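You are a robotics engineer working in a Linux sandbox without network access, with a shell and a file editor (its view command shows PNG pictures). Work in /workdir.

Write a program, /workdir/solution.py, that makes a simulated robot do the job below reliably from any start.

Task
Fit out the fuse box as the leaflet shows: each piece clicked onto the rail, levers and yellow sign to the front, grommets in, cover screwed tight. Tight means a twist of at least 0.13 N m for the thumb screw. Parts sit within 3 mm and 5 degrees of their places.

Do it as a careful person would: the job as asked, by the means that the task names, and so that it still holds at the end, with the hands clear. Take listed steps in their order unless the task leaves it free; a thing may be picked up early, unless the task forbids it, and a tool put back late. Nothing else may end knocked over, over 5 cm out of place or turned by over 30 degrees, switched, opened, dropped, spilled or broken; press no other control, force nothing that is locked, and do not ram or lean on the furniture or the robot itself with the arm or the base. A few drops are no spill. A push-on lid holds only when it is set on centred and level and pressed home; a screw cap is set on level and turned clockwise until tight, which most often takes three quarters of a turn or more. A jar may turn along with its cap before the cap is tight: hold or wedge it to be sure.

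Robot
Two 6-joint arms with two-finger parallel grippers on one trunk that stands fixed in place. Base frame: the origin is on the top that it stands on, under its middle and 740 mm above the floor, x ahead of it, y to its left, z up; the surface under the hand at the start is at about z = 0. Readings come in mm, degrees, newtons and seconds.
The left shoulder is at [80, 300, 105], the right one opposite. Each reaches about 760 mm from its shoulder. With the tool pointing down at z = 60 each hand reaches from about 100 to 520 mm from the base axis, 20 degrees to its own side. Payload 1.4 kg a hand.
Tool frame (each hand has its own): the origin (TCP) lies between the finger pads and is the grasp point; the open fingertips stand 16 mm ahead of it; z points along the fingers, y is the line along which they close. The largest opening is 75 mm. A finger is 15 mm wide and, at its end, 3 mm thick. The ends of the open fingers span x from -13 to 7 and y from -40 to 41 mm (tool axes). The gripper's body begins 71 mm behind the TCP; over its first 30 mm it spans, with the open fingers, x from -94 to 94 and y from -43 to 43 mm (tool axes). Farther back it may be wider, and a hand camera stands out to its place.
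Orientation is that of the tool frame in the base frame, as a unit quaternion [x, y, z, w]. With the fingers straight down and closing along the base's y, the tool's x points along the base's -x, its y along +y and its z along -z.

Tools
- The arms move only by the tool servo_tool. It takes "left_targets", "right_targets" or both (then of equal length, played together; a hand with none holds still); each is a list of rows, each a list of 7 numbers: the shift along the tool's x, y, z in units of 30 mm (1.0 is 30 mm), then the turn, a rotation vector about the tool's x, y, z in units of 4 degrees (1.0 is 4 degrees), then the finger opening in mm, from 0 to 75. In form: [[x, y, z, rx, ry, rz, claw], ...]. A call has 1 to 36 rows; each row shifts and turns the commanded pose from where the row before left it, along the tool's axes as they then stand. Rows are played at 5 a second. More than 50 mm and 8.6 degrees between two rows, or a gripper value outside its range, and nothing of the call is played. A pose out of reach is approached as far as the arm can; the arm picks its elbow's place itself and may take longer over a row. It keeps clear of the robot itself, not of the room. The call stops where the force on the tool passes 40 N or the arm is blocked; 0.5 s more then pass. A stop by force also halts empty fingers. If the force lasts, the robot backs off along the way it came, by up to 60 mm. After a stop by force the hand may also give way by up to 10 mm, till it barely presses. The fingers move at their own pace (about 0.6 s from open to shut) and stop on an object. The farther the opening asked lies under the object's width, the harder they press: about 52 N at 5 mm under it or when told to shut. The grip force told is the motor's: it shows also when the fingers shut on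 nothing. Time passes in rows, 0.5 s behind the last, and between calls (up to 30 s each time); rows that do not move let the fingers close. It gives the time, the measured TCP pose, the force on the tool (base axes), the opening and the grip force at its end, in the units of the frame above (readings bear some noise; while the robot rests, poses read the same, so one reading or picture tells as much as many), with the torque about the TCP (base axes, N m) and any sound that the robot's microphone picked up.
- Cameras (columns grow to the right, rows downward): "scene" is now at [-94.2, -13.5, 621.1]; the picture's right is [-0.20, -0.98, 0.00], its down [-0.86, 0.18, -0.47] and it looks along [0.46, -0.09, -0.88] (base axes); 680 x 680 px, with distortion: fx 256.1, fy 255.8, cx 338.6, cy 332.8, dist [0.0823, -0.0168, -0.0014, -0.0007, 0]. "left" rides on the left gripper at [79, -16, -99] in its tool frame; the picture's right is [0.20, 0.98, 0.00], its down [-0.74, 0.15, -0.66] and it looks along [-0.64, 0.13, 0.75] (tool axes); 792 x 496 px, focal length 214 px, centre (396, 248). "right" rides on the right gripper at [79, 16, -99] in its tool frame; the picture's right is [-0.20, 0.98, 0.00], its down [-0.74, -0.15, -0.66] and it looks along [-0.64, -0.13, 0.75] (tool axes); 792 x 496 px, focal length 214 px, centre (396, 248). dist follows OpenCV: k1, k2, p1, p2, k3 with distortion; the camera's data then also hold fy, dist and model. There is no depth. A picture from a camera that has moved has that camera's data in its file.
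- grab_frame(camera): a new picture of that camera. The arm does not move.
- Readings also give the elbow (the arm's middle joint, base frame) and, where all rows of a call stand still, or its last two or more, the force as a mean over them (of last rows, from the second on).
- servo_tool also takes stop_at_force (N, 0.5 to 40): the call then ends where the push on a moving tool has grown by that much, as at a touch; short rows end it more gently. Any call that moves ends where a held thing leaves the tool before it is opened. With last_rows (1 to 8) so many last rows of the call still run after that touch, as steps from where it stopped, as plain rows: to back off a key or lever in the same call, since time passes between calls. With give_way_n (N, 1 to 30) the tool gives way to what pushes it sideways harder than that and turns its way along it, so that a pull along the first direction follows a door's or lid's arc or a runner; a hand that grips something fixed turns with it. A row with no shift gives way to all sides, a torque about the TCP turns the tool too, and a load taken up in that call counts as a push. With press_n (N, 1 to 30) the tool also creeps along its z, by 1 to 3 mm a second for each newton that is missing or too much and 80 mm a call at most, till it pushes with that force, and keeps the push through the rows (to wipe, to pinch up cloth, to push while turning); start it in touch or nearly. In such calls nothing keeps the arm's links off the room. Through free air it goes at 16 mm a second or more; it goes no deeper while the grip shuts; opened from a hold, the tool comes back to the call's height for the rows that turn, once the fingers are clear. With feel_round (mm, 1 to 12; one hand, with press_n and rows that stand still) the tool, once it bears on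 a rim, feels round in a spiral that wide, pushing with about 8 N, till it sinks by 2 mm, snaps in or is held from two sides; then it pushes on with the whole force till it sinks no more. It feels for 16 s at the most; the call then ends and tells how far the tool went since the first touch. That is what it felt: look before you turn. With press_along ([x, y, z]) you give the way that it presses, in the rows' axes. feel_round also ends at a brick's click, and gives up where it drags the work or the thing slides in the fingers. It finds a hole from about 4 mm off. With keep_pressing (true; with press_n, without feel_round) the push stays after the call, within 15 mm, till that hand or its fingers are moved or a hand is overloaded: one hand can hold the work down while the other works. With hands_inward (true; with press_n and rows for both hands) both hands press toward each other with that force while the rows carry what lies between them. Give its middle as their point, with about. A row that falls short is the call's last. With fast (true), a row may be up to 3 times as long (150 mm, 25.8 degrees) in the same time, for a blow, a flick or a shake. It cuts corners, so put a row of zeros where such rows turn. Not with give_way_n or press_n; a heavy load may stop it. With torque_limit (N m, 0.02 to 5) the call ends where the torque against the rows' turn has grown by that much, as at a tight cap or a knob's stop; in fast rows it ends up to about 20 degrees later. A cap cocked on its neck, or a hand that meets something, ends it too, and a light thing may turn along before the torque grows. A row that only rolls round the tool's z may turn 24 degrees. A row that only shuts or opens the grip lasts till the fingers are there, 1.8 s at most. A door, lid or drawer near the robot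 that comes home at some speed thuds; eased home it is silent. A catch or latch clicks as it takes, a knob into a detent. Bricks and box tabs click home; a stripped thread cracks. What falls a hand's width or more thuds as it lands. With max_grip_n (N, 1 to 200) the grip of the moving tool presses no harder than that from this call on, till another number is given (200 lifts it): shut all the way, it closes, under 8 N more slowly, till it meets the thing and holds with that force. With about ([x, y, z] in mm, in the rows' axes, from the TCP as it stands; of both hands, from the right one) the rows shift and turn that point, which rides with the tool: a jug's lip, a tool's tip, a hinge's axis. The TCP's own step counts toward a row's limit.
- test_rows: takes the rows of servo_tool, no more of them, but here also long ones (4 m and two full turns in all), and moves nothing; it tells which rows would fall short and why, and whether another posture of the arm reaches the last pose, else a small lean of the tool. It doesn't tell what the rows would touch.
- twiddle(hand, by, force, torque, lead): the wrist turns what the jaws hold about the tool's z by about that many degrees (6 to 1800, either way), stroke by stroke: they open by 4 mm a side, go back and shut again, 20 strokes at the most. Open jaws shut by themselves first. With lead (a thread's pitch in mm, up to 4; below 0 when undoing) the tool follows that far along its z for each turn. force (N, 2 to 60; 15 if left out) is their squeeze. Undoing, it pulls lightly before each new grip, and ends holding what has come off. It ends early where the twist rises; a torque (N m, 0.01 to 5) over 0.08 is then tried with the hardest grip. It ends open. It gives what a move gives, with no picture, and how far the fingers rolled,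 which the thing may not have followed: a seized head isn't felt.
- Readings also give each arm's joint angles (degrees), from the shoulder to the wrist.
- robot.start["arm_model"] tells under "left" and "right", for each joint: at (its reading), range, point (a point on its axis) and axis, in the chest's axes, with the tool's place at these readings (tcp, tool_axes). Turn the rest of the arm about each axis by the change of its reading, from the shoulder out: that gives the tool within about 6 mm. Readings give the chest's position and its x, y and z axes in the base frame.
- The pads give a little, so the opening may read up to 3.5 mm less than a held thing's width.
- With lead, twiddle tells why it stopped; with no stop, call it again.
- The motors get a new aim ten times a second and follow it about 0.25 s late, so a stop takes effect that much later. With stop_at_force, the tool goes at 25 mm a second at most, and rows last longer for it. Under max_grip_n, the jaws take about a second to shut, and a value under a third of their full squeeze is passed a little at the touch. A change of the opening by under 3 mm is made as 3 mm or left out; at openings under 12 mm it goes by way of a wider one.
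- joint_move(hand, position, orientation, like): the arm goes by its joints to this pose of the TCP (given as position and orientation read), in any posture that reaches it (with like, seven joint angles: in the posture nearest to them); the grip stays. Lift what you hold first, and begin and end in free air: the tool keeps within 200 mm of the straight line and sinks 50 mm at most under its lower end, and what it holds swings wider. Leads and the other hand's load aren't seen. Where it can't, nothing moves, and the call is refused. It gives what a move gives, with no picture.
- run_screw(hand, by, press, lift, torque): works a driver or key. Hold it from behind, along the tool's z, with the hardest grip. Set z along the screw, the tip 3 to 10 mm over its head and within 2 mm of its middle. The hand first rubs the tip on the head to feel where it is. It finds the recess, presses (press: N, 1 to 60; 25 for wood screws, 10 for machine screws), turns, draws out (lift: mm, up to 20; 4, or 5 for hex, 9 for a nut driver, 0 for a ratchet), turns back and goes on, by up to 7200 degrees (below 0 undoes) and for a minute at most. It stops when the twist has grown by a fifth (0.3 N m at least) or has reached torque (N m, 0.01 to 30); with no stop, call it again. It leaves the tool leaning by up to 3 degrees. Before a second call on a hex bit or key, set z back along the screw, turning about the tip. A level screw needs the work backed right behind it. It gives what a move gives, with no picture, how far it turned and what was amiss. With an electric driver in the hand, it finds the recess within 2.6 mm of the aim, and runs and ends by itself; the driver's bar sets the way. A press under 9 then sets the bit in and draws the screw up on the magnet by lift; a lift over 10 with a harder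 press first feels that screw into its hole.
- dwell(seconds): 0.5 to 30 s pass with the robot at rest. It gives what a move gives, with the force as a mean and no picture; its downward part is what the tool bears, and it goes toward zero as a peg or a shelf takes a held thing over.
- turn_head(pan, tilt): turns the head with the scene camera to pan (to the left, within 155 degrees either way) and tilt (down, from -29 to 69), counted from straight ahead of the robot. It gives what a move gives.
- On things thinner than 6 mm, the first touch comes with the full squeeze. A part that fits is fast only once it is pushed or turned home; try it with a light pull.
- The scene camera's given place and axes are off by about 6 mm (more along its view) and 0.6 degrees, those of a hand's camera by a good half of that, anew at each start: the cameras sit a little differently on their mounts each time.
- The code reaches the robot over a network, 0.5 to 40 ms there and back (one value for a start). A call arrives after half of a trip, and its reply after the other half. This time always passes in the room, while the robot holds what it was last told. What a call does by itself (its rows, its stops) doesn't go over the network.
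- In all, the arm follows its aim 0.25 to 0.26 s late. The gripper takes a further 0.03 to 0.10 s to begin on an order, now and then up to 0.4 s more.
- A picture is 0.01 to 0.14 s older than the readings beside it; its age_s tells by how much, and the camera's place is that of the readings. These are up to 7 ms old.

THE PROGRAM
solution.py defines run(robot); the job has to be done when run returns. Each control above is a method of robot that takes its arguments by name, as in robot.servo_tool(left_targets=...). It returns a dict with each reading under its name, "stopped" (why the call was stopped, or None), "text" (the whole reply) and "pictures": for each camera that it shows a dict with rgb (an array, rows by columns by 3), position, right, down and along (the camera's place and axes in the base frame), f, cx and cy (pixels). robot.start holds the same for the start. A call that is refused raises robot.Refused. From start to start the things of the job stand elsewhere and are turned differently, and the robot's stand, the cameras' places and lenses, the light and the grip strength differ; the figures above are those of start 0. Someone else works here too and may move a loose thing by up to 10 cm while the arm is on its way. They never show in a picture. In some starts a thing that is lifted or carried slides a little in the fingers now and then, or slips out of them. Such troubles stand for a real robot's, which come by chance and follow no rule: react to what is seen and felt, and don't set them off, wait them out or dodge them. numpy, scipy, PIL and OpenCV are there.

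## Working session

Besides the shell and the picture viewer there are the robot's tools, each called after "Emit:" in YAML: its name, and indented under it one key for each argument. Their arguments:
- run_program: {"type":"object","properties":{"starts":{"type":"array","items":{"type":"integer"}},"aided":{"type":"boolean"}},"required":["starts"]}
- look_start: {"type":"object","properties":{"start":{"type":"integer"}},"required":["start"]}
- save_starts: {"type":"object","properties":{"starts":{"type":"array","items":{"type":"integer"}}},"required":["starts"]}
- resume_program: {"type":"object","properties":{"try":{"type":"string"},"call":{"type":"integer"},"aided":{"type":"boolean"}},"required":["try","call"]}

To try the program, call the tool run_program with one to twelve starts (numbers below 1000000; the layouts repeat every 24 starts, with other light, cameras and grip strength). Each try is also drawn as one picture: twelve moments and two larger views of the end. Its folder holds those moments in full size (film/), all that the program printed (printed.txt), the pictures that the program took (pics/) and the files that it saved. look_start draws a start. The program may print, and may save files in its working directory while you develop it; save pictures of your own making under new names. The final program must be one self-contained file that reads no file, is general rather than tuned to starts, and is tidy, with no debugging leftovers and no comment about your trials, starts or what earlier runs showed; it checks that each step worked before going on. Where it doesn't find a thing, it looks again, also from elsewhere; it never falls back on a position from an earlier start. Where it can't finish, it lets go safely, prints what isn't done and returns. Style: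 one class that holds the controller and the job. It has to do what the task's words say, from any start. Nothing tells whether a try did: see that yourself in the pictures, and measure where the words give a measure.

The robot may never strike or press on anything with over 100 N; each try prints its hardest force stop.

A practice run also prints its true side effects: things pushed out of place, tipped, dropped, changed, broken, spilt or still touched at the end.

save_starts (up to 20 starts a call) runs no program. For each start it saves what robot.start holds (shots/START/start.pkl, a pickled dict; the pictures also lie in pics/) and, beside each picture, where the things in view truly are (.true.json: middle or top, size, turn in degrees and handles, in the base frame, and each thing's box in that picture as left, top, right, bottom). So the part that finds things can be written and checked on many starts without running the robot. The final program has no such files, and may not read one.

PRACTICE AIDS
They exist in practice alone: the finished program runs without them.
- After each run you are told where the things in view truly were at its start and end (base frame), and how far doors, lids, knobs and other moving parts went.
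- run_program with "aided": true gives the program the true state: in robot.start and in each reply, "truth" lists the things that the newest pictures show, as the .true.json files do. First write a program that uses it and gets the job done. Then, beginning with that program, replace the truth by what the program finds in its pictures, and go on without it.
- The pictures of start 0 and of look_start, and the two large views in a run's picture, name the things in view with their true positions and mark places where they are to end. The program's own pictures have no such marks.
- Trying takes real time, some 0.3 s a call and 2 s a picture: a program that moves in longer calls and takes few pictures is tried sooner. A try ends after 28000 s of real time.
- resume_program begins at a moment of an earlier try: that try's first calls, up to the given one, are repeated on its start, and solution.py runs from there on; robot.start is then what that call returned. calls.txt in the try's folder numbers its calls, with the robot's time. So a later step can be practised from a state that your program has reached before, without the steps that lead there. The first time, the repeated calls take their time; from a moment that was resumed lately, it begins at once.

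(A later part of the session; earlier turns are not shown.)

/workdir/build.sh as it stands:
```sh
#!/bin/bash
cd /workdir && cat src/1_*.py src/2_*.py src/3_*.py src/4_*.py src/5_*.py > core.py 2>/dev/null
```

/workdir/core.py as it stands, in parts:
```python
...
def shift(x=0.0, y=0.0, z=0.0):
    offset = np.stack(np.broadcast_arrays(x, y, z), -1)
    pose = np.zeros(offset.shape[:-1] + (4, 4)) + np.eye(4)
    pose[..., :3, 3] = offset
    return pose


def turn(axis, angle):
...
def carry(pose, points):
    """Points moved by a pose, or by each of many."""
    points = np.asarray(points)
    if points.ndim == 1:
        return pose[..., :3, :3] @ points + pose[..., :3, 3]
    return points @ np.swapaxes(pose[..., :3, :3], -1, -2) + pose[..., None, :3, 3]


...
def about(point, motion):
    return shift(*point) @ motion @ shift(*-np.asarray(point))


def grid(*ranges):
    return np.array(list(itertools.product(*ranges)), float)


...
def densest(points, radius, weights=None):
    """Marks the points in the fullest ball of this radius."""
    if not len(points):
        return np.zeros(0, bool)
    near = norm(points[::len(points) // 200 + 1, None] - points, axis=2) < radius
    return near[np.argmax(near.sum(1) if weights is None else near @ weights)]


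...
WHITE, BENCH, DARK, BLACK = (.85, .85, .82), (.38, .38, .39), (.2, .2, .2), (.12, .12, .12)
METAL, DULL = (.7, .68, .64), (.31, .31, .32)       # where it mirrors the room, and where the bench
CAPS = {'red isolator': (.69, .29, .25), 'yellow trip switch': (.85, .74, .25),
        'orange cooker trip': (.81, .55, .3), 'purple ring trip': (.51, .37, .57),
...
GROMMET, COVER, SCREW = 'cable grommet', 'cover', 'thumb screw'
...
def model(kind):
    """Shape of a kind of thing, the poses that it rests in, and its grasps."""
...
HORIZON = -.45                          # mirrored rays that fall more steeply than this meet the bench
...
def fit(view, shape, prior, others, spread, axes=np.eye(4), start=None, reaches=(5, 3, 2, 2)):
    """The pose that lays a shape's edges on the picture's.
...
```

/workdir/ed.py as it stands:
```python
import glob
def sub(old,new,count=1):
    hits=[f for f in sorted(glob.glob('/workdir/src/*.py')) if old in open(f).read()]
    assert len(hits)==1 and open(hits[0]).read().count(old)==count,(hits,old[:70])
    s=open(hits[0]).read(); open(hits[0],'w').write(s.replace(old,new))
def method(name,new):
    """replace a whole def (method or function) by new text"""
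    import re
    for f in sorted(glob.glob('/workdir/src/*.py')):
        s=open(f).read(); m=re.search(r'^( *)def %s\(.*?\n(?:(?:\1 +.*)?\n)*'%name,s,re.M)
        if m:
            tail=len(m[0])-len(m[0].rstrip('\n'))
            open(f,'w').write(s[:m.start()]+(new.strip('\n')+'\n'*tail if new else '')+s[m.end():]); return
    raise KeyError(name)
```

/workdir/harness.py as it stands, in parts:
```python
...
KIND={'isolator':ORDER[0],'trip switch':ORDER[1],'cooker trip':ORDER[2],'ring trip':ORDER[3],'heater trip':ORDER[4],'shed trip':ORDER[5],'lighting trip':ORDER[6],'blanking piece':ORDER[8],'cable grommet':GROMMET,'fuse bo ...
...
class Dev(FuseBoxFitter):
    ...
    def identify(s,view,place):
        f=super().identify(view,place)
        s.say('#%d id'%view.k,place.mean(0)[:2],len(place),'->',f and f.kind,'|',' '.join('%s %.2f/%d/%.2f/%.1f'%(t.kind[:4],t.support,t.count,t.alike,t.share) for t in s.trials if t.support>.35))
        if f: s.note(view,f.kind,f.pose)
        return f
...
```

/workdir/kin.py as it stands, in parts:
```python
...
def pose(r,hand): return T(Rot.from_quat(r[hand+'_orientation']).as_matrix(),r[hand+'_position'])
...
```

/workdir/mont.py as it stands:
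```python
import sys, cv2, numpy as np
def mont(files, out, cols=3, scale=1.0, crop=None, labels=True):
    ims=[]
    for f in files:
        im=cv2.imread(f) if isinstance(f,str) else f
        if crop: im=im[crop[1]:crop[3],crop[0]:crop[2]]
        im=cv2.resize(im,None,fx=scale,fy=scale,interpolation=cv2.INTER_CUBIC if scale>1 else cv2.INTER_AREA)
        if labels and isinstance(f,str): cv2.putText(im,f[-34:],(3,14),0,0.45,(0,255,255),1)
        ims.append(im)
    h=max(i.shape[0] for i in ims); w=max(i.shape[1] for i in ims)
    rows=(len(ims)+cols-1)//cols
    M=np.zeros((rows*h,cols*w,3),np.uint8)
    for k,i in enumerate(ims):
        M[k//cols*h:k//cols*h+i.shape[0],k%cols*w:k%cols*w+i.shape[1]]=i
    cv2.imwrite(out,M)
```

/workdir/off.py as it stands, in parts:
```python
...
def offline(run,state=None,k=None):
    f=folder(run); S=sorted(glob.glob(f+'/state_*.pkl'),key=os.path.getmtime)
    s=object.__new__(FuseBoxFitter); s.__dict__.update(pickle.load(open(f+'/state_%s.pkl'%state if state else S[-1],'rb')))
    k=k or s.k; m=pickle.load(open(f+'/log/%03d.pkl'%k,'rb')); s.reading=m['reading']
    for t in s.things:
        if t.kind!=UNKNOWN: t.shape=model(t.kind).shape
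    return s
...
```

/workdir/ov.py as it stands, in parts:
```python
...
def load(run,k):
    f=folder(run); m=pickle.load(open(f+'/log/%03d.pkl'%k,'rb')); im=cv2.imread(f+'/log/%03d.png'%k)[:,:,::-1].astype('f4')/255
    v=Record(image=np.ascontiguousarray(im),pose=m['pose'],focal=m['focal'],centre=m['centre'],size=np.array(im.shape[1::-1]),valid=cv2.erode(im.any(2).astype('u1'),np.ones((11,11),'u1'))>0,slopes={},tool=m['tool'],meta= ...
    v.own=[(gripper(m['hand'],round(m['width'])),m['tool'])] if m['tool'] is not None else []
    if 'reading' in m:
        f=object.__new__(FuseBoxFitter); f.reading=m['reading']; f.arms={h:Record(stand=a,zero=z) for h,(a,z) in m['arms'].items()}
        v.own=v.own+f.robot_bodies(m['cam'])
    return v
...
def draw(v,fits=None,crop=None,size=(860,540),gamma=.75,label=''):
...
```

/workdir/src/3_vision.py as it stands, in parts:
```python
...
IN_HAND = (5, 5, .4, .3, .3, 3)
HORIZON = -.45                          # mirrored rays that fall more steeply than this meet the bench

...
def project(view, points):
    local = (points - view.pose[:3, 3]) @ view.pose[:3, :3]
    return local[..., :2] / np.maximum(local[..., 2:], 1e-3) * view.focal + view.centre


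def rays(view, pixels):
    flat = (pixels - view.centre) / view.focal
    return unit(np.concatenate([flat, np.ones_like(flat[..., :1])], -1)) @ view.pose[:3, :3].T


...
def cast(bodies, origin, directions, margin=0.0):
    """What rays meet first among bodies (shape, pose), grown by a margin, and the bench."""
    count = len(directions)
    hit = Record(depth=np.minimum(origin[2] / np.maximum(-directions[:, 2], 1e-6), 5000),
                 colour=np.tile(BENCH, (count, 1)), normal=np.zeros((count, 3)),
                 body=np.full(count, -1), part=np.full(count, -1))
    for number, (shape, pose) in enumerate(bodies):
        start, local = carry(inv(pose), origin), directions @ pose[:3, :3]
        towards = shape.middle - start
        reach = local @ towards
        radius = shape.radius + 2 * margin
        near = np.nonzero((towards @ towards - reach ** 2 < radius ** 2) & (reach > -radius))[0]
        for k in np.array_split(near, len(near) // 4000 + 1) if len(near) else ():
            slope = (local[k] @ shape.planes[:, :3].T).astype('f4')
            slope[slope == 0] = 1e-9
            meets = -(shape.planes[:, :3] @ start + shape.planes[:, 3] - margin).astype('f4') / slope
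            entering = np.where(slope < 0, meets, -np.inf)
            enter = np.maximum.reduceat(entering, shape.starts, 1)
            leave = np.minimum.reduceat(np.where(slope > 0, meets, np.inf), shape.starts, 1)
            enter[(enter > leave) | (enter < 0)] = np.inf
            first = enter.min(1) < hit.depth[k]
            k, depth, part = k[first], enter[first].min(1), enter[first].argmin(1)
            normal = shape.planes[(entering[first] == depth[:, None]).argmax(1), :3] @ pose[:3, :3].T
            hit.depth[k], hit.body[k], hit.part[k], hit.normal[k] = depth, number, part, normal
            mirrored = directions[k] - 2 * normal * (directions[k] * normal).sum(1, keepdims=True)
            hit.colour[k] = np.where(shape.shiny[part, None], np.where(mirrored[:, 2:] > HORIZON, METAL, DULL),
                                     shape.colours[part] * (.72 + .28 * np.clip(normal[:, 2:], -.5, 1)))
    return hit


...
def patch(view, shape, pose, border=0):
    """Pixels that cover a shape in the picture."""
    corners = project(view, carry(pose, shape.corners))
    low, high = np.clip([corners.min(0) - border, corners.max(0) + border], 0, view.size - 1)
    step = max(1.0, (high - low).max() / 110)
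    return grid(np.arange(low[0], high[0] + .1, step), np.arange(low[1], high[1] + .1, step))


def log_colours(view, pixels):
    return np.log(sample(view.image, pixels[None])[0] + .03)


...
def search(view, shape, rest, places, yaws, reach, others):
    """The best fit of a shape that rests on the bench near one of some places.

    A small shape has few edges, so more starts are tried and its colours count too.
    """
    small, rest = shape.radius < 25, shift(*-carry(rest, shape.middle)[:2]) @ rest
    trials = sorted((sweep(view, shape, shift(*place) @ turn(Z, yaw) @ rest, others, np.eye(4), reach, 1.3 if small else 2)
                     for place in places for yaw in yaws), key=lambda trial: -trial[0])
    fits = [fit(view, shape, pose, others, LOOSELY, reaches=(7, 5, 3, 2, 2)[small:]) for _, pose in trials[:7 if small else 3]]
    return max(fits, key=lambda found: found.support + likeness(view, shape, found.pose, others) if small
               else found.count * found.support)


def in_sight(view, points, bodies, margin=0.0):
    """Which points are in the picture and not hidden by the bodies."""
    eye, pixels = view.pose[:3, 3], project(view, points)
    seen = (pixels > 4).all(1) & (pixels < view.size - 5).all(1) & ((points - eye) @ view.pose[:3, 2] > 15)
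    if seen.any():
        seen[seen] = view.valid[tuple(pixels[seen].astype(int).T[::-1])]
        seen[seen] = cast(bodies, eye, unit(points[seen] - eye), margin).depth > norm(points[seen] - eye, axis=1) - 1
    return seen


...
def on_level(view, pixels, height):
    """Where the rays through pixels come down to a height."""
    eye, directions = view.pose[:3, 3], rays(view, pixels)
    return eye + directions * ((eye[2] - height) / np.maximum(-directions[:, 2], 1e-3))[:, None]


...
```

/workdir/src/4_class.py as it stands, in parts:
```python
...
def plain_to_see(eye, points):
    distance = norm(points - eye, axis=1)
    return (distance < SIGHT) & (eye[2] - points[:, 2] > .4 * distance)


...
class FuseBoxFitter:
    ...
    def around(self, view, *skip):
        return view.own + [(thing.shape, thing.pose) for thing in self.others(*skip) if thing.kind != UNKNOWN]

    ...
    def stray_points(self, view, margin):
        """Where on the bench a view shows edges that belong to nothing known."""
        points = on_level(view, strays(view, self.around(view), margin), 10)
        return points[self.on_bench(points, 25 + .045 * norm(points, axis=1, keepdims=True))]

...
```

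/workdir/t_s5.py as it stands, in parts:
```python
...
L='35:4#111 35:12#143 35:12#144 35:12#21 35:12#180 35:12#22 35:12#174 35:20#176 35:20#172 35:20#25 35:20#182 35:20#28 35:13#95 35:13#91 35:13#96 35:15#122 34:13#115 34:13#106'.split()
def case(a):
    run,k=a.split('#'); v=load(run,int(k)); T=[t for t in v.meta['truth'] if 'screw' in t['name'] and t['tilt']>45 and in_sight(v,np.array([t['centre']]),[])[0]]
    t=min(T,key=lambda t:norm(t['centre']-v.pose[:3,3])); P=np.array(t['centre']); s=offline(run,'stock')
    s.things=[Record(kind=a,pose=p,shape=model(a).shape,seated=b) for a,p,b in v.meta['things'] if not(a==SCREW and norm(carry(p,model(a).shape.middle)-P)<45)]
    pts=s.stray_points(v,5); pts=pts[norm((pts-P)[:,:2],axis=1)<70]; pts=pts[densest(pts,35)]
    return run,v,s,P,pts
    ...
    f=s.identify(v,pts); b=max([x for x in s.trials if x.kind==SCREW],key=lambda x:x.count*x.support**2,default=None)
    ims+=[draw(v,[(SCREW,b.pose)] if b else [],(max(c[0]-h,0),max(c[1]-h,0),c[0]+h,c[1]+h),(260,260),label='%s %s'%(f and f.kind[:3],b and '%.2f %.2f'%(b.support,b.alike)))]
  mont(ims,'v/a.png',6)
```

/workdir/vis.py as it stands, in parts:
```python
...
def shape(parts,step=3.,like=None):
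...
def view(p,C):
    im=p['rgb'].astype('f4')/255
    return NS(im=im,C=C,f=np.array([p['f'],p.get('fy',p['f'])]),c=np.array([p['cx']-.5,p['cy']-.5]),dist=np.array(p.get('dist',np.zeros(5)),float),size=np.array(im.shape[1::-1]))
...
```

```bash
cd /workdir && sed -i 's/reaches=(7, 5, 3, 2, 2)\[small:\]) for _, pose in trials\[:7 if small else 3\]\]/reaches=(4 if small else 7, 4, 3, 2, 2))\n            for _, pose in trials[:7 if small else 3]]/' src/3_vision.py && ./build.sh && time (for a in "screw 0 10 l" "grommet 0 5" "trip|isol|blank 0 6"; do python t_id.py $a; done > /tmp/a.txt 2>&1 & for a in "screw 1 10 l" "grommet 1 5" "trip|isol|blank 1 6"; do python t_id.py $a; done > /tmp/b.txt 2>&1; wait); cat /tmp/a.txt /tmp/b.txt | cut -c1-900 | tail -14
```

```text
35:20#176 BAD(None) d275 0.45/62/0.49; 35:20#182 BAD(None) d315 None; 35:13#22 BAD(screw) d270 0.52/73/0.42; 35:13#96 BAD(None) d171 0.44/54/0.36; 35:15#18 BAD(screw) d380 0.67/103/0.46; 34:13#22 BAD(None) d265 0.51/30/0.34; 34:13#120 BAD(None) d290 0.41/59/-0.15
29 ok of 36 [[0.45, 62.0, 0.34], [0.54, 73.8, 0.41], [0.67, 88.0, 0.58]]
35:20#18 BAD(screw) d297 0.71/96/0.68; 35:13#22 BAD(cable) d278 0.99/199/0.85; 35:13#18 few; 34:3#44 BAD(cable) d177 0.85/109/0.87
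26 ok of 30 [[0.74, 65.0, 0.65], [0.8, 106.5, 0.73], [0.88, 129.0, 0.85]]
35:15#35 BAD(None) d199 None; 34:3#51 BAD(purpl) d346 0.99/294/0.92; 34:3#18 BAD(red i) d317 0.92/360/0.88
39 ok of 42 [[0.69, 170.0, 0.57], [0.81, 189.8, 0.73], [0.92, 230.0, 0.89]]
35:4#111 BAD(None) d183 0.41/69/0.24; 35:4#112 BAD(None) d183 None; 35:12#175 BAD(None) d342 None; 35:12#185 BAD(None) d177 0.50/72/0.29; 35:12#21 BAD(screw) d242 None; 35:12#180 BAD(None) d180 None; 35:12#22 BAD(cable) d273 None; 35:12#141 BAD(None) d158 None; 34:12#18 BAD(None) d361 None
14 ok of 23 [[0.6, 74.0, 0.38], [0.66, 90.0, 0.51], [0.74, 109.0, 0.62]]
35:12#156 BAD(None) d233 0.46/62/0.42; 35:5#22 BAD(cable) d205 0.88/150/0.78; 35:5#23 BAD(cable) d206 0.98/175/0.72; 35:19#24 BAD(None) d177 0.46/36/0.51; 35:2#21 BAD(cable) d222 0.96/200/0.80; 35:2#18 BAD(cable) d398 1.00/215/0.88; 34:7#35 BAD(None) d388 0.59/121/0.77; 34:12#24 BAD(None) d275 0.79/84/0.34; 34:12#18 BAD(None) d370 0.54/119/0.62
21 ok of 30 [[0.79, 79.0, 0.58], [0.8, 111.0, 0.66], [0.93, 143.0, 0.85]]
34:12#129 BAD(None) d173 0.44/102/0.75; 34:12#112 BAD(None) d236 0.42/124/0.83
40 ok of 42 [[0.66, 163.0, 0.6], [0.8, 186.7, 0.75], [0.9, 229.5, 0.86]]
real	7m53.070s
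user	11m51.677s
sys	0m4.724s
```

```bash
cd /workdir && cat > t_s7.py <<'E'
from harness import *
from ov import load,draw,bodies
from off import offline
from mont import mont
ims=[]
for a in sys.argv[1:]:
    name,a=a.split('@'); run,k=a.split('#'); v=load(run,int(k)); s=offline(run,'stock')
    for t in v.meta['truth']:
        P=np.array(t['centre']); kind=KIND[t['name']]
        if not re.search(name,t['name']) or P[2]>(12 if kind==SCREW else 40) or not in_sight(v,P[None],[])[0] or not plain_to_see(v.pose[:3,3],P[None])[0]: continue
        s.things=[Record(kind=a,pose=p,shape=model(a).shape,seated=b) for a,p,b in v.meta['things'] if not(a==kind and norm(carry(p,model(a).shape.middle)-P)<45)]
        pts=s.stray_points(v,5); pts=pts[norm((pts-P)[:,:2],axis=1)<70]; pts=pts[densest(pts,35)]
        if len(pts)<5: continue
        c=project(v,P).astype(int); h=int(40*214/((P-v.pose[:3,3])@v.pose[:3,2]))
        f=s.identify(v,pts); b=f or max([x for x in s.trials if x.kind==kind],key=lambda x:x.count*x.support**2,default=None)
        ims+=[draw(v,[(b.kind,b.pose)] if b else [],(max(c[0]-h,0),max(c[1]-h,0),c[0]+h,c[1]+h),(260,260),label='%s %s'%(f and f.kind[:3],b and '%.2f z%.0f'%(b.support,b.pose[2,2])))]
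        print(a,(pts.mean(0)-P)[:2].round(),len(pts),end='; ')
mont(ims,'v/a.png',6)
E
python t_s7.py grom@35:13#22 grom@34:3#44 grom@35:5#22 grom@35:2#21 grom@35:19#24 grom@34:12#24 screw@35:12#180 screw@35:12#141 screw@35:12#185 screw@35:20#182
```

```text
35:13#22 [44. 11.] 241; 35:13#22 [-11.  -5.] 257; 34:3#44 [-2. 18.] 123; 35:5#22 [40.  1.] 261; 35:5#22 [13. -8.] 102; 35:2#21 [-7.  2.] 487; 35:2#21 [40.  9.] 427; 35:19#24 [-4. -7.] 203; 34:12#24 [ 5. -3.] 141; 35:12#180 [ 9. -4.] 111; 35:12#141 [8. 2.] 67; 35:12#185 [2. 0.] 132; 35:20#182 [-14.   4.] 133; 35:20#182 [-10.   2.] 102; 
```

View /workdir/v/a.png

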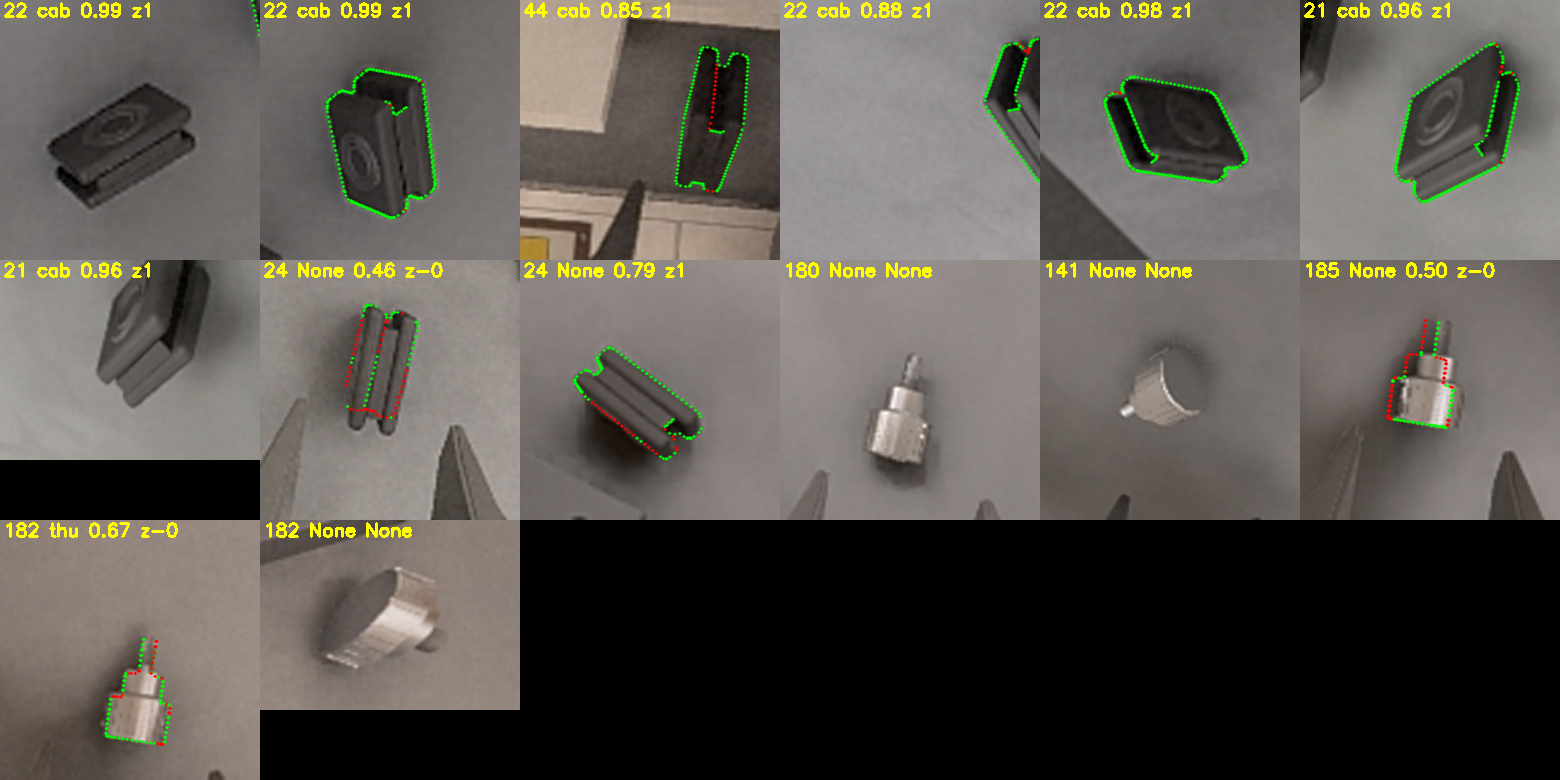

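```bash
cd /workdir && cat > e1.py <<'E'
from ed import *
sub('''np.where(shape.shiny[part, None], np.where(mirrored[:, 2:] > HORIZON, METAL, DULL),
                                     shape.colours[part] * (.72''','''np.where(shape.shiny[part, None], np.interp(mirrored[:, 2:], *MIRRORED),
                                     shape.colours[part] * (.72''')
sub('''HORIZON = -.45                          # mirrored rays that fall more steeply than this meet the bench''','''MIRRORED = ((-.7, -.1), (.33, .7))      # how steeply a mirrored ray rises, and the brightness that it meets''')
sub('''METAL, DULL = (.7, .68, .64), (.31, .31, .32)       # where it mirrors the room, and where the bench
''','''METAL = (.7, .68, .64)
''')
sub('''def in_sight(view''','''def glint(view, shape, pose, others, reach, turns):
    """The pose on the bench, near this one and turned by one of some angles, in which a shiny shape looks most like the picture."""
    middle = carry(pose, shape.middle)
    scale = view.focal[0] / max((middle - view.pose[:3, 3]) @ view.pose[:3, 2], 60)
    stretch = norm(project(view, middle) - view.centre) / view.focal[0]
    half, border = (int(length * scale * np.hypot(1, stretch)) + 2 for length in (shape.radius + 3, reach))
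    steps = np.arange(-half - border, half + border + 1)
    pixels = project(view, middle) + grid(steps, steps)
    sight = rays(view, pixels)
    seen, free = log_colours(view, pixels).mean(1), cast(others, view.pose[:3, 3], sight, 1.5).body < 0
    seen = np.clip(seen - np.median(seen[free] if free.any() else seen), -.15, .7) * free
    seen, sight, free = (array.reshape(len(steps), len(steps), -1) for array in (seen, sight, free))
    inner, trials = np.s_[border:-border, border:-border], []
    for turned in about(middle, turn(Z, turns)) @ pose:
        drawn = np.log(cast([(shape, turned)], view.pose[:3, 3], sight[inner].reshape(-1, 3)).colour.mean(1))
        drawn = cv2.GaussianBlur(drawn.reshape(2 * half + 1, -1), (0, 0), .8)
        _, alike, _, place = cv2.minMaxLoc(cv2.matchTemplate(seen.astype('f4'), drawn.astype('f4'), cv2.TM_CCOEFF_NORMED))
        found = on_level(view, project(view, middle[None]) + place[::-1] - border, middle[Z])[0]
        trials.append(Record(pose=shift(*found - middle) @ turned, alike=alike))
    return max(trials, key=lambda trial: trial.alike)


def in_sight(view''')
E
python e1.py; ./build.sh; cat > t_s6.py <<'E'
from t_s5 import *
sh=model(SCREW).shape; rest=model(SCREW).rests[0]; ims=[]; t0=time.time(); data=[]
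for a in L[:3]+L[4:5]+L[6:]+'35:12#141 35:12#185 34:13#120 35:15#18 35:13#22 35:12#175 35:15#117 35:15#27'.split():
    run,v,s,P,pts=case(a); c=project(v,P).astype(int); h=int(34*214/((P-v.pose[:3,3])@v.pose[:3,2])); o=s.around(v)
    b=glint(v,sh,shift(*pts.mean(0)[:2])@shift(*-carry(rest,sh.middle)[:2])@rest,o,25,np.arange(0,360,15))
    b=glint(v,sh,b.pose,o,4,np.arange(-15,16,3)); f=fit(v,sh,b.pose,o,(.3,)*6,reaches=(2,))
    px=patch(v,sh,b.pose,8); hit=cast([(sh,b.pose)]+o,v.pose[:3,3],rays(v,px)); r=rays(v,px); mz=(r-2*hit.normal*(r*hit.normal).sum(1,keepdims=True))[:,2]; l=log_colours(v,px).mean(1); data.append(np.c_[mz,l-np.median(l[hit.body<0])][hit.body==0])
    ims+=[draw(v,[(SCREW,b.pose)],(max(c[0]-h,0),max(c[1]-h,0),c[0]+h,c[1]+h),(230,230),label='%.2f %.2f'%(b.alike,f.support))]
mont(ims,'v/a.png',6); print(time.time()-t0); D=np.vstack(data); print([(round(z,1),round(np.median(D[abs(D[:,0]-z)<.1,1]),2)) for z in np.arange(-.9,1,.2).tolist()])
E
python t_s6.py | sed 's/np.float32//g'
```

```text
5.92703104019165
[(-0.9, np.float64(-0.33)), (-0.7, np.float64(-0.31)), (-0.5, np.float64(-0.0)), (-0.3, np.float64(0.12)), (-0.1, np.float64(0.17)), (0.1, np.float64(0.15)), (0.3, np.float64(0.26)), (0.5, np.float64(0.35)), (0.7, np.float64(0.39)), (0.9, np.float64(0.39))]
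```

View /workdir/v/a.png

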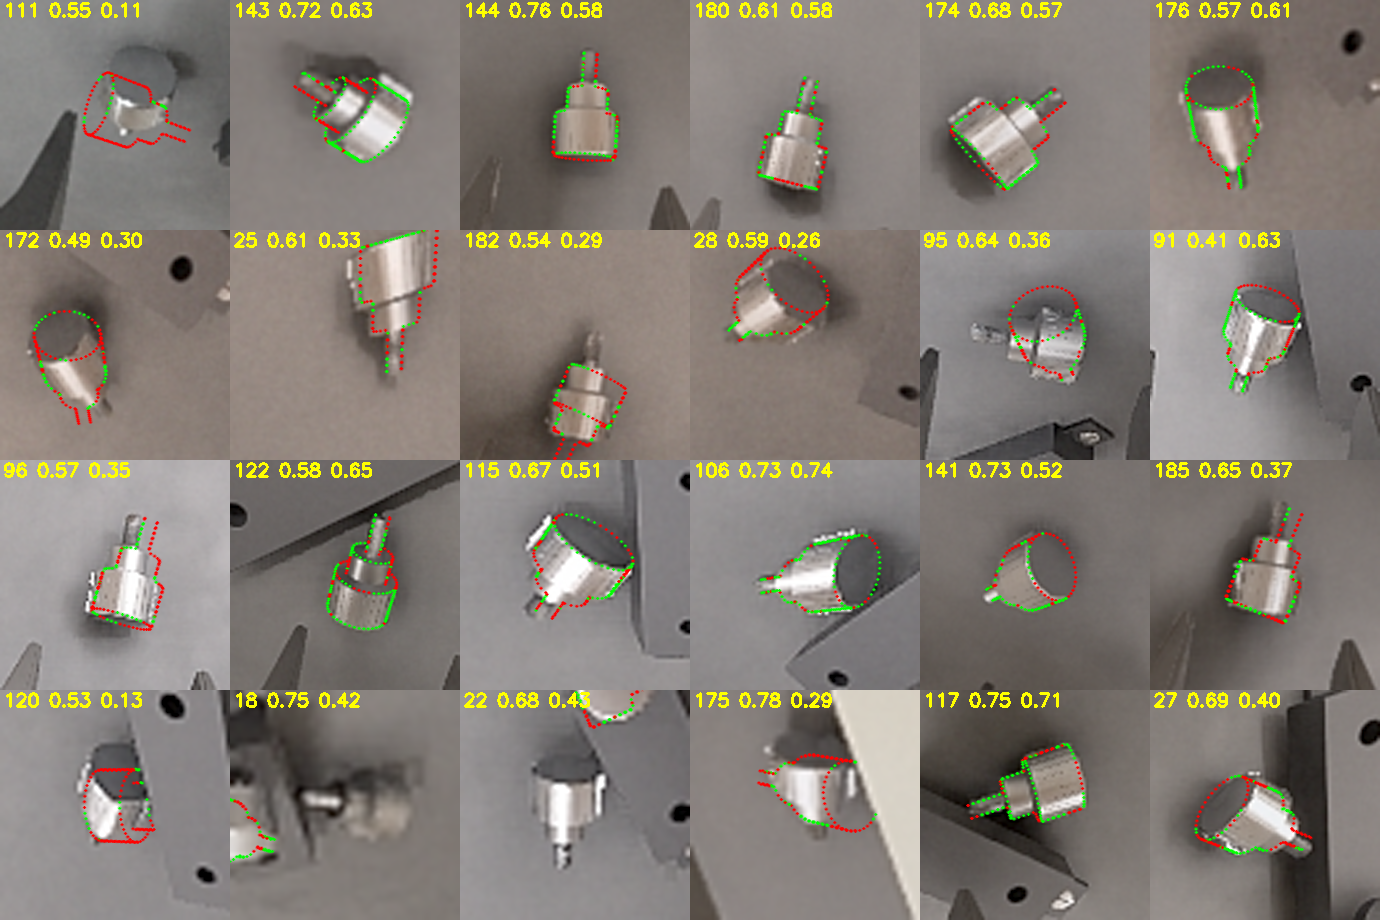

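```bash
cd /workdir && wc -l src/*.py && cat build.sh && cat harness.py && cat ed.py && ls
```

```text
   172 src/1_geometry.py
   312 src/2_shapes.py
   311 src/3_vision.py
   917 src/4_class.py
   262 src/5_job.py
  1974 total
#!/bin/bash
cd /workdir && cat src/1_*.py src/2_*.py src/3_*.py src/4_*.py src/5_*.py > core.py 2>/dev/null
import os
os.environ['OPENBLAS_NUM_THREADS']='1'
import sys,time,pickle,re,json,glob,traceback
import core
from core import *
cv2.setNumThreads(1)
np.set_printoptions(precision=1,suppress=True,linewidth=220)
KIND={'isolator':ORDER[0],'trip switch':ORDER[1],'cooker trip':ORDER[2],'ring trip':ORDER[3],'heater trip':ORDER[4],'shed trip':ORDER[5],'lighting trip':ORDER[6],'blanking piece':ORDER[8],'cable grommet':GROMMET,'fuse box cover':COVER,'thumb screw':SCREW,'leaflet':LEAFLET}
def true_pose(t):
    k=KIND[t['name']]; m=model(k); mid=m.shape.middle
    if k==LEAFLET: return shift(*t['centre'][:2])@turn(Z,t['yaw'])
    R=turn(Z,t['yaw'])
    if t['tilt']>45: R=R@turn(Y,90)@turn(Z,180) if k in CAPS else R@turn(Y,90)
    return shift(*t['centre'])@R@shift(*-mid)
def fmt(M):
    return '%s ypr%s'%(M[:3,3],Rotation.from_matrix(M[:3,:3]).as_euler('ZYX',degrees=True) if abs(M[2,0])<.8 else np.array([np.degrees(np.arctan2(M[1,2],M[0,2])),M[2,0]*90]))
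class Spy:
    """counts calls, prints sounds and stops"""
    def __init__(s,robot): s.r=robot; s.start=robot.start; s.Refused=robot.Refused; s.n=0; s.pics=0; s.truth=None; s.clock=robot.start['clock']
    def __getattr__(s,name):
        f=getattr(s.r,name)
        def g(**kw):
            r=f(**kw); s.n+=1; s.clock=r.get('clock',s.clock)
            if name=='grab_frame': s.truth=r.get('truth'); s.pics+=1
            for l in r['text'].split('\n'):
                if re.search('sound|heard|microph|fell short|falls short',l) and 'none' not in l: print('   [%d] %s'%(s.n,l[:300]))
            if r.get('stopped'): print('   [%d] STOP %s'%(s.n,r['stopped'][:300]))
            return r
        return g
class Dev(FuseBoxFitter):
    def __init__(s,robot):
        spy=Spy(robot)
        if 'left' not in spy.start.get('pictures',{}) or 'right' not in spy.start.get('pictures',{}):
            spy.start=dict(spy.start,pictures=pickle.load(open('/workdir/shots/0/start.pkl','rb'))['pictures'])
        super().__init__(spy); s.t0=time.time(); s.k=0; os.makedirs('log',exist_ok=True)
    def say(s,*a): print('%d t%.0f'%(s.robot.n,s.robot.clock),*a,flush=True)
    def record(s,view,cam):
        view.k=s.k=s.k+1
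        cv2.imwrite('log/%03d.png'%view.k,(view.image[:,:,::-1]*255).round().astype('u1'))
        view.meta=dict(motors=getattr(view,'motors',None),mount=s.arm.mount,zero=s.arm.zero,cam=cam,pose=view.pose,focal=view.focal,centre=view.centre,tool=getattr(view,'tool',None),width=s.width,hand=s.hand,truth=s.robot.truth,call=s.robot.n,reading={k:v for k,v in s.reading.items() if k not in('pictures','text','truth')},arms={h:(a.stand,a.zero) for h,a in s.arms.items()},
            things=[(t.kind,t.pose,t.seated) for t in s.things if t.kind!=UNKNOWN],held=s.held and s.held.kind,fits=[])
        s.dump(view)
    def dump(s,view): pickle.dump(view.meta,open('log/%03d.pkl'%view.k,'wb'))
    def note(s,view,kind,pose): view.meta['fits'].append((kind,pose)); s.dump(view)
    def look(s):
        v=super().look(); s.record(v,s.hand); return v
    def look_round(s):
        V=super().look_round()
        for v in V: s.record(v,'scene')
        return V
    def identify(s,view,place):
        f=super().identify(view,place)
        s.say('#%d id'%view.k,place.mean(0)[:2],len(place),'->',f and f.kind,'|',' '.join('%s %.2f/%d/%.2f/%.1f'%(t.kind[:4],t.support,t.count,t.alike,t.share) for t in s.trials if t.support>.35))
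        if f: s.note(view,f.kind,f.pose)
        return f
    def audit(s,n):
        seen={}
        for c in ('scene','left','right'):
            for t in json.load(open('/workdir/shots/%d/pics/000_%s.true.json'%(n%24,c)))['things']: seen[tuple(t['centre'])]=t
        for t in s.things:
            T=[x for x in seen.values() if KIND[x['name']]==t.kind]
            if T:
                c=carry(t.pose,t.shape.middle); x=min(T,key=lambda x:norm(x['centre']-c)); print('  map %-8s err %s %s | y%d t%d f%.1f'%(t.kind[:8],c-x['centre'],fmt(t.pose).split('ypr')[1],x['yaw'],x['tilt'],t.facing))
            else: print('  map',t.kind,carry(t.pose,t.shape.middle))
        print('  missing',s.missing(),'bench',to_vector(s.bench.pose)[5],s.bench.reach,len(s.walls))
    def truly(s,thing):
        c=carry(thing.pose,thing.shape.middle); T=[t for t in s.robot.truth or [] if KIND[t['name']]==thing.kind]
        if not T: return ''
        t=min(T,key=lambda t:norm(t['centre']-c)); return 'TRUE %s y%d t%d err %s'%(t['centre'],t['yaw'],t['tilt'],c-t['centre'])
    def sight_box(s,view,*a):
        f=super().sight_box(view,*a); s.note(view,BOX,f.pose); s.say('#%d box %.2f n%d'%(view.k,f.support,f.count),to_vector(inv(s.box.pose)@f.pose)); return f
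    def refresh(s,view,thing,*a):
        p=thing.pose; ok=super().refresh(view,thing,*a); s.note(view,thing.kind,thing.pose)
        s.say('#%d see'%view.k,thing.kind,ok,'%.2f'%core.LAST.support,'moved',to_vector(inv(p)@thing.pose),'facing %.1f'%thing.facing,s.truly(thing)); return ok
    def measure_grip(s,view):
        g=s.grip; f=super().measure_grip(view); s.note(view,s.held.kind,f.pose); s.say('#%d grip %.2f n%d'%(view.k,f.support,f.count),to_vector(s.grip@inv(g)),'w',s.width); return f
    def plan(s,thing,*a):
        t=time.time(); p=super().plan(thing,*a); s.say('plan',thing.kind,p.hand,'cost %.1f'%p.cost,'lean',p.grasp.lean,'w',p.grasp.width,'final' if p.final else fmt(p.target),'%.1fs'%(time.time()-t)); return p
    def state(s,tag,box=None,seat=None):
        r=s.reading; h=s.hand; e=''
        if s.held: e=s.offset((s.box.pose if box is None else box)@(np.eye(4) if seat is None else seat))
        s.say(tag,e,'lag',(s.forward(s.aimed())-s.tool())[:3,3],'F',r[h+'_ft_force'],'w',s.width)
    def settle(s,goal,tolerance=1.,point=(0,0,0),tries=5):
        n=s.robot.n; e0=norm(carry(goal,point)-carry(s.tool(),point)); super().settle(goal,tolerance,point,tries)
        if s.verbose: s.say('  settle %.1f -> %.1f (%.1f deg) in %d'%(e0,norm(carry(goal,point)-carry(s.tool(),point)),apart(goal,s.tool())[1],s.robot.n-n))
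    verbose=False
    def trace(s,tag,home):
        if tag=='stand': t=s.trials[0]; s.say('  stand %.2f/%d/%.2f'%(t.support,t.count,t.alike))
        elif home is None: s.state(tag) if tag in('on top','dragged') else s.say(tag)
        else: s.state(tag,home)
    def mark(s,name):
        if name=='stock': s.audit(s.number)
        s.checkpoint(name)
    number=int(os.getcwd().split('start')[-1]) if 'start' in os.getcwd() else 0
    def plan_drag(s,thing):
        w,t=super().plan_drag(thing); s.say('DRAG',thing.kind,thing.pose[:2,3],w[:2],'lean %.0f'%np.degrees(np.arccos(-t[2,2])),'ytilt %.2f'%t[2,1]); return w,t
    def sight_leaflet(s,view):
        L=s.loose(LEAFLET)[0]; e=L.edges; super().sight_leaflet(view)
        if L.edges>e: s.say('#%d leaflet'%view.k,int(L.edges),s.truly(L))
    def recover(s,thing):
        s.say('RECOVER',thing and thing.kind,'held',bool(s.held),'w',s.width,'tool',s.tool()[:3,3])
        if thing and not s.held:
            s.look(); s.say('  truth',[(t['centre'],t['yaw'],t['tilt']) for t in s.robot.truth or [] if KIND[t['name']]==thing.kind])
        super().recover(thing)
    def first(s,kind): return [t for t in s.things if t.kind==kind and not t.seated][0]
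    def checkpoint(s,name):
        d={k:v for k,v in s.__dict__.items() if k not in('robot','reading','heights','bulky','t0')}
        d['_n']=s.robot.n; pickle.dump(d,open('state_%s.pkl'%name,'wb')); s.say('CHECKPOINT',name,'call',s.robot.n)
    def restore(s,path):
        s.__dict__.update(pickle.load(open(path,'rb'))); s.robot.n=s.__dict__.pop('_n',0)
        for t in s.things:
            if t.kind!=UNKNOWN: t.shape=model(t.kind).shape
    def cheat(s,start,box):
        """coarse map from the saved truth"""
        seen={}
        for c in ('scene','left','right'):
            for t in json.load(open('/workdir/shots/%d/pics/000_%s.true.json'%(start%24,c)))['things']: seen[tuple(t['centre'])]=t
        s.box=s.add(BOX,box)
        for t in seen.values(): s.add(KIND[t['name']],true_pose(t))
        s.add(HOLDER,box@shift(440,-60))
        s.bench=Record(pose=np.eye(4),reach=np.array([700,1100,100,400])); s.surveying=False
_track=core.track
def track(*a,**k):
    core.LAST=_track(*a,**k); return core.LAST
core.track=track

def full(robot,state=None,first=0,cls=None):
    out=sys.stdout; sys.stdout=open('log.txt','w',buffering=1)
    s=(cls or Dev)(robot)
    try:
        if state:
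            s.restore(state); steps=s.steps()[first:]; s.steps=lambda: steps; s.take_stock=lambda: None; s.audit=lambda n: None
            s.checkpoint=lambda name: Dev.checkpoint(Bare(s),name)
        s.work()
    except Exception: traceback.print_exc(file=sys.stdout); print('Stopped: CRASH')
    s.say('END cpu %.0f'%time.process_time()); sys.stdout.close(); sys.stdout=out
    L=[l.strip()[:70] for l in open('log.txt') if re.match('Trying|Stopped|The fuse|While|.*END cpu|.*DRAG|.*heard: (pop|thud|crack)',l)]
    print(' | '.join('%s%s'%(l.replace('Trying again: ',''),' x%d'%len(g) if len(g)>1 else '') for l,g in ((l,list(g)) for l,g in itertools.groupby(L)))[-600:])
def Bare(s):
    b=object.__new__(Dev); b.__dict__.update({k:v for k,v in s.__dict__.items() if not callable(v) or k=='robot'}); return b
import glob
def sub(old,new,count=1):
    hits=[f for f in sorted(glob.glob('/workdir/src/*.py')) if old in open(f).read()]
    assert len(hits)==1 and open(hits[0]).read().count(old)==count,(hits,old[:70])
    s=open(hits[0]).read(); open(hits[0],'w').write(s.replace(old,new))
def method(name,new):
    """replace a whole def (method or function) by new text"""
    import re
    for f in sorted(glob.glob('/workdir/src/*.py')):
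        s=open(f).read(); m=re.search(r'^( *)def %s\(.*?\n(?:(?:\1 +.*)?\n)*'%name,s,re.M)
        if m:
            tail=len(m[0])-len(m[0].rstrip('\n'))
            open(f,'w').write(s[:m.start()]+(new.strip('\n')+'\n'*tail if new else '')+s[m.end():]); return
    raise KeyError(name)
__pycache__
a_cal.py
a_cal2.py
a_fr.py
a_id.py
a_kin.py
a_kin2.py
a_kin_t.py
a_kp.py
ba0.py
boxfits.pkl
build.sh
c_small.py
core.py
core0.py
dev.py
e1.py
ed.py
harness.py
kin.py
lay.py
m_box.py
m_cov.py
m_fing.py
m_piece.py
m_piece2.py
m_small.py
models.py
mont.py
off.py
ov.py
pics
runs
shots
show.py
solution.py
src
src_bak1
src_bak2
src_bak3
src_bak4
start0
t1.py
t2.py
t_arm.py
t_bench.py
t_bench2.py
t_cap.py
t_cap2.py
t_cap3.py
t_dbg.py
t_g.py
t_g2.py
t_g3.py
t_g4.py
t_g5.py
t_grip.py
t_held.py
t_hold.py
t_id.py
t_leaf.py
t_map.py
t_piv.py
t_plan.py
t_probe.py
t_probe2.py
t_probe3.py
t_probe4.py
t_rect.py
t_s.py
t_s2.py
t_s3.py
t_s4.py
t_s5.py
t_s6.py
t_s7.py
t_scene.py
t_scr.py
t_str.py
t_str2.py
t_stray.py
t_top.py
t_wall.py
v
vis.py
```

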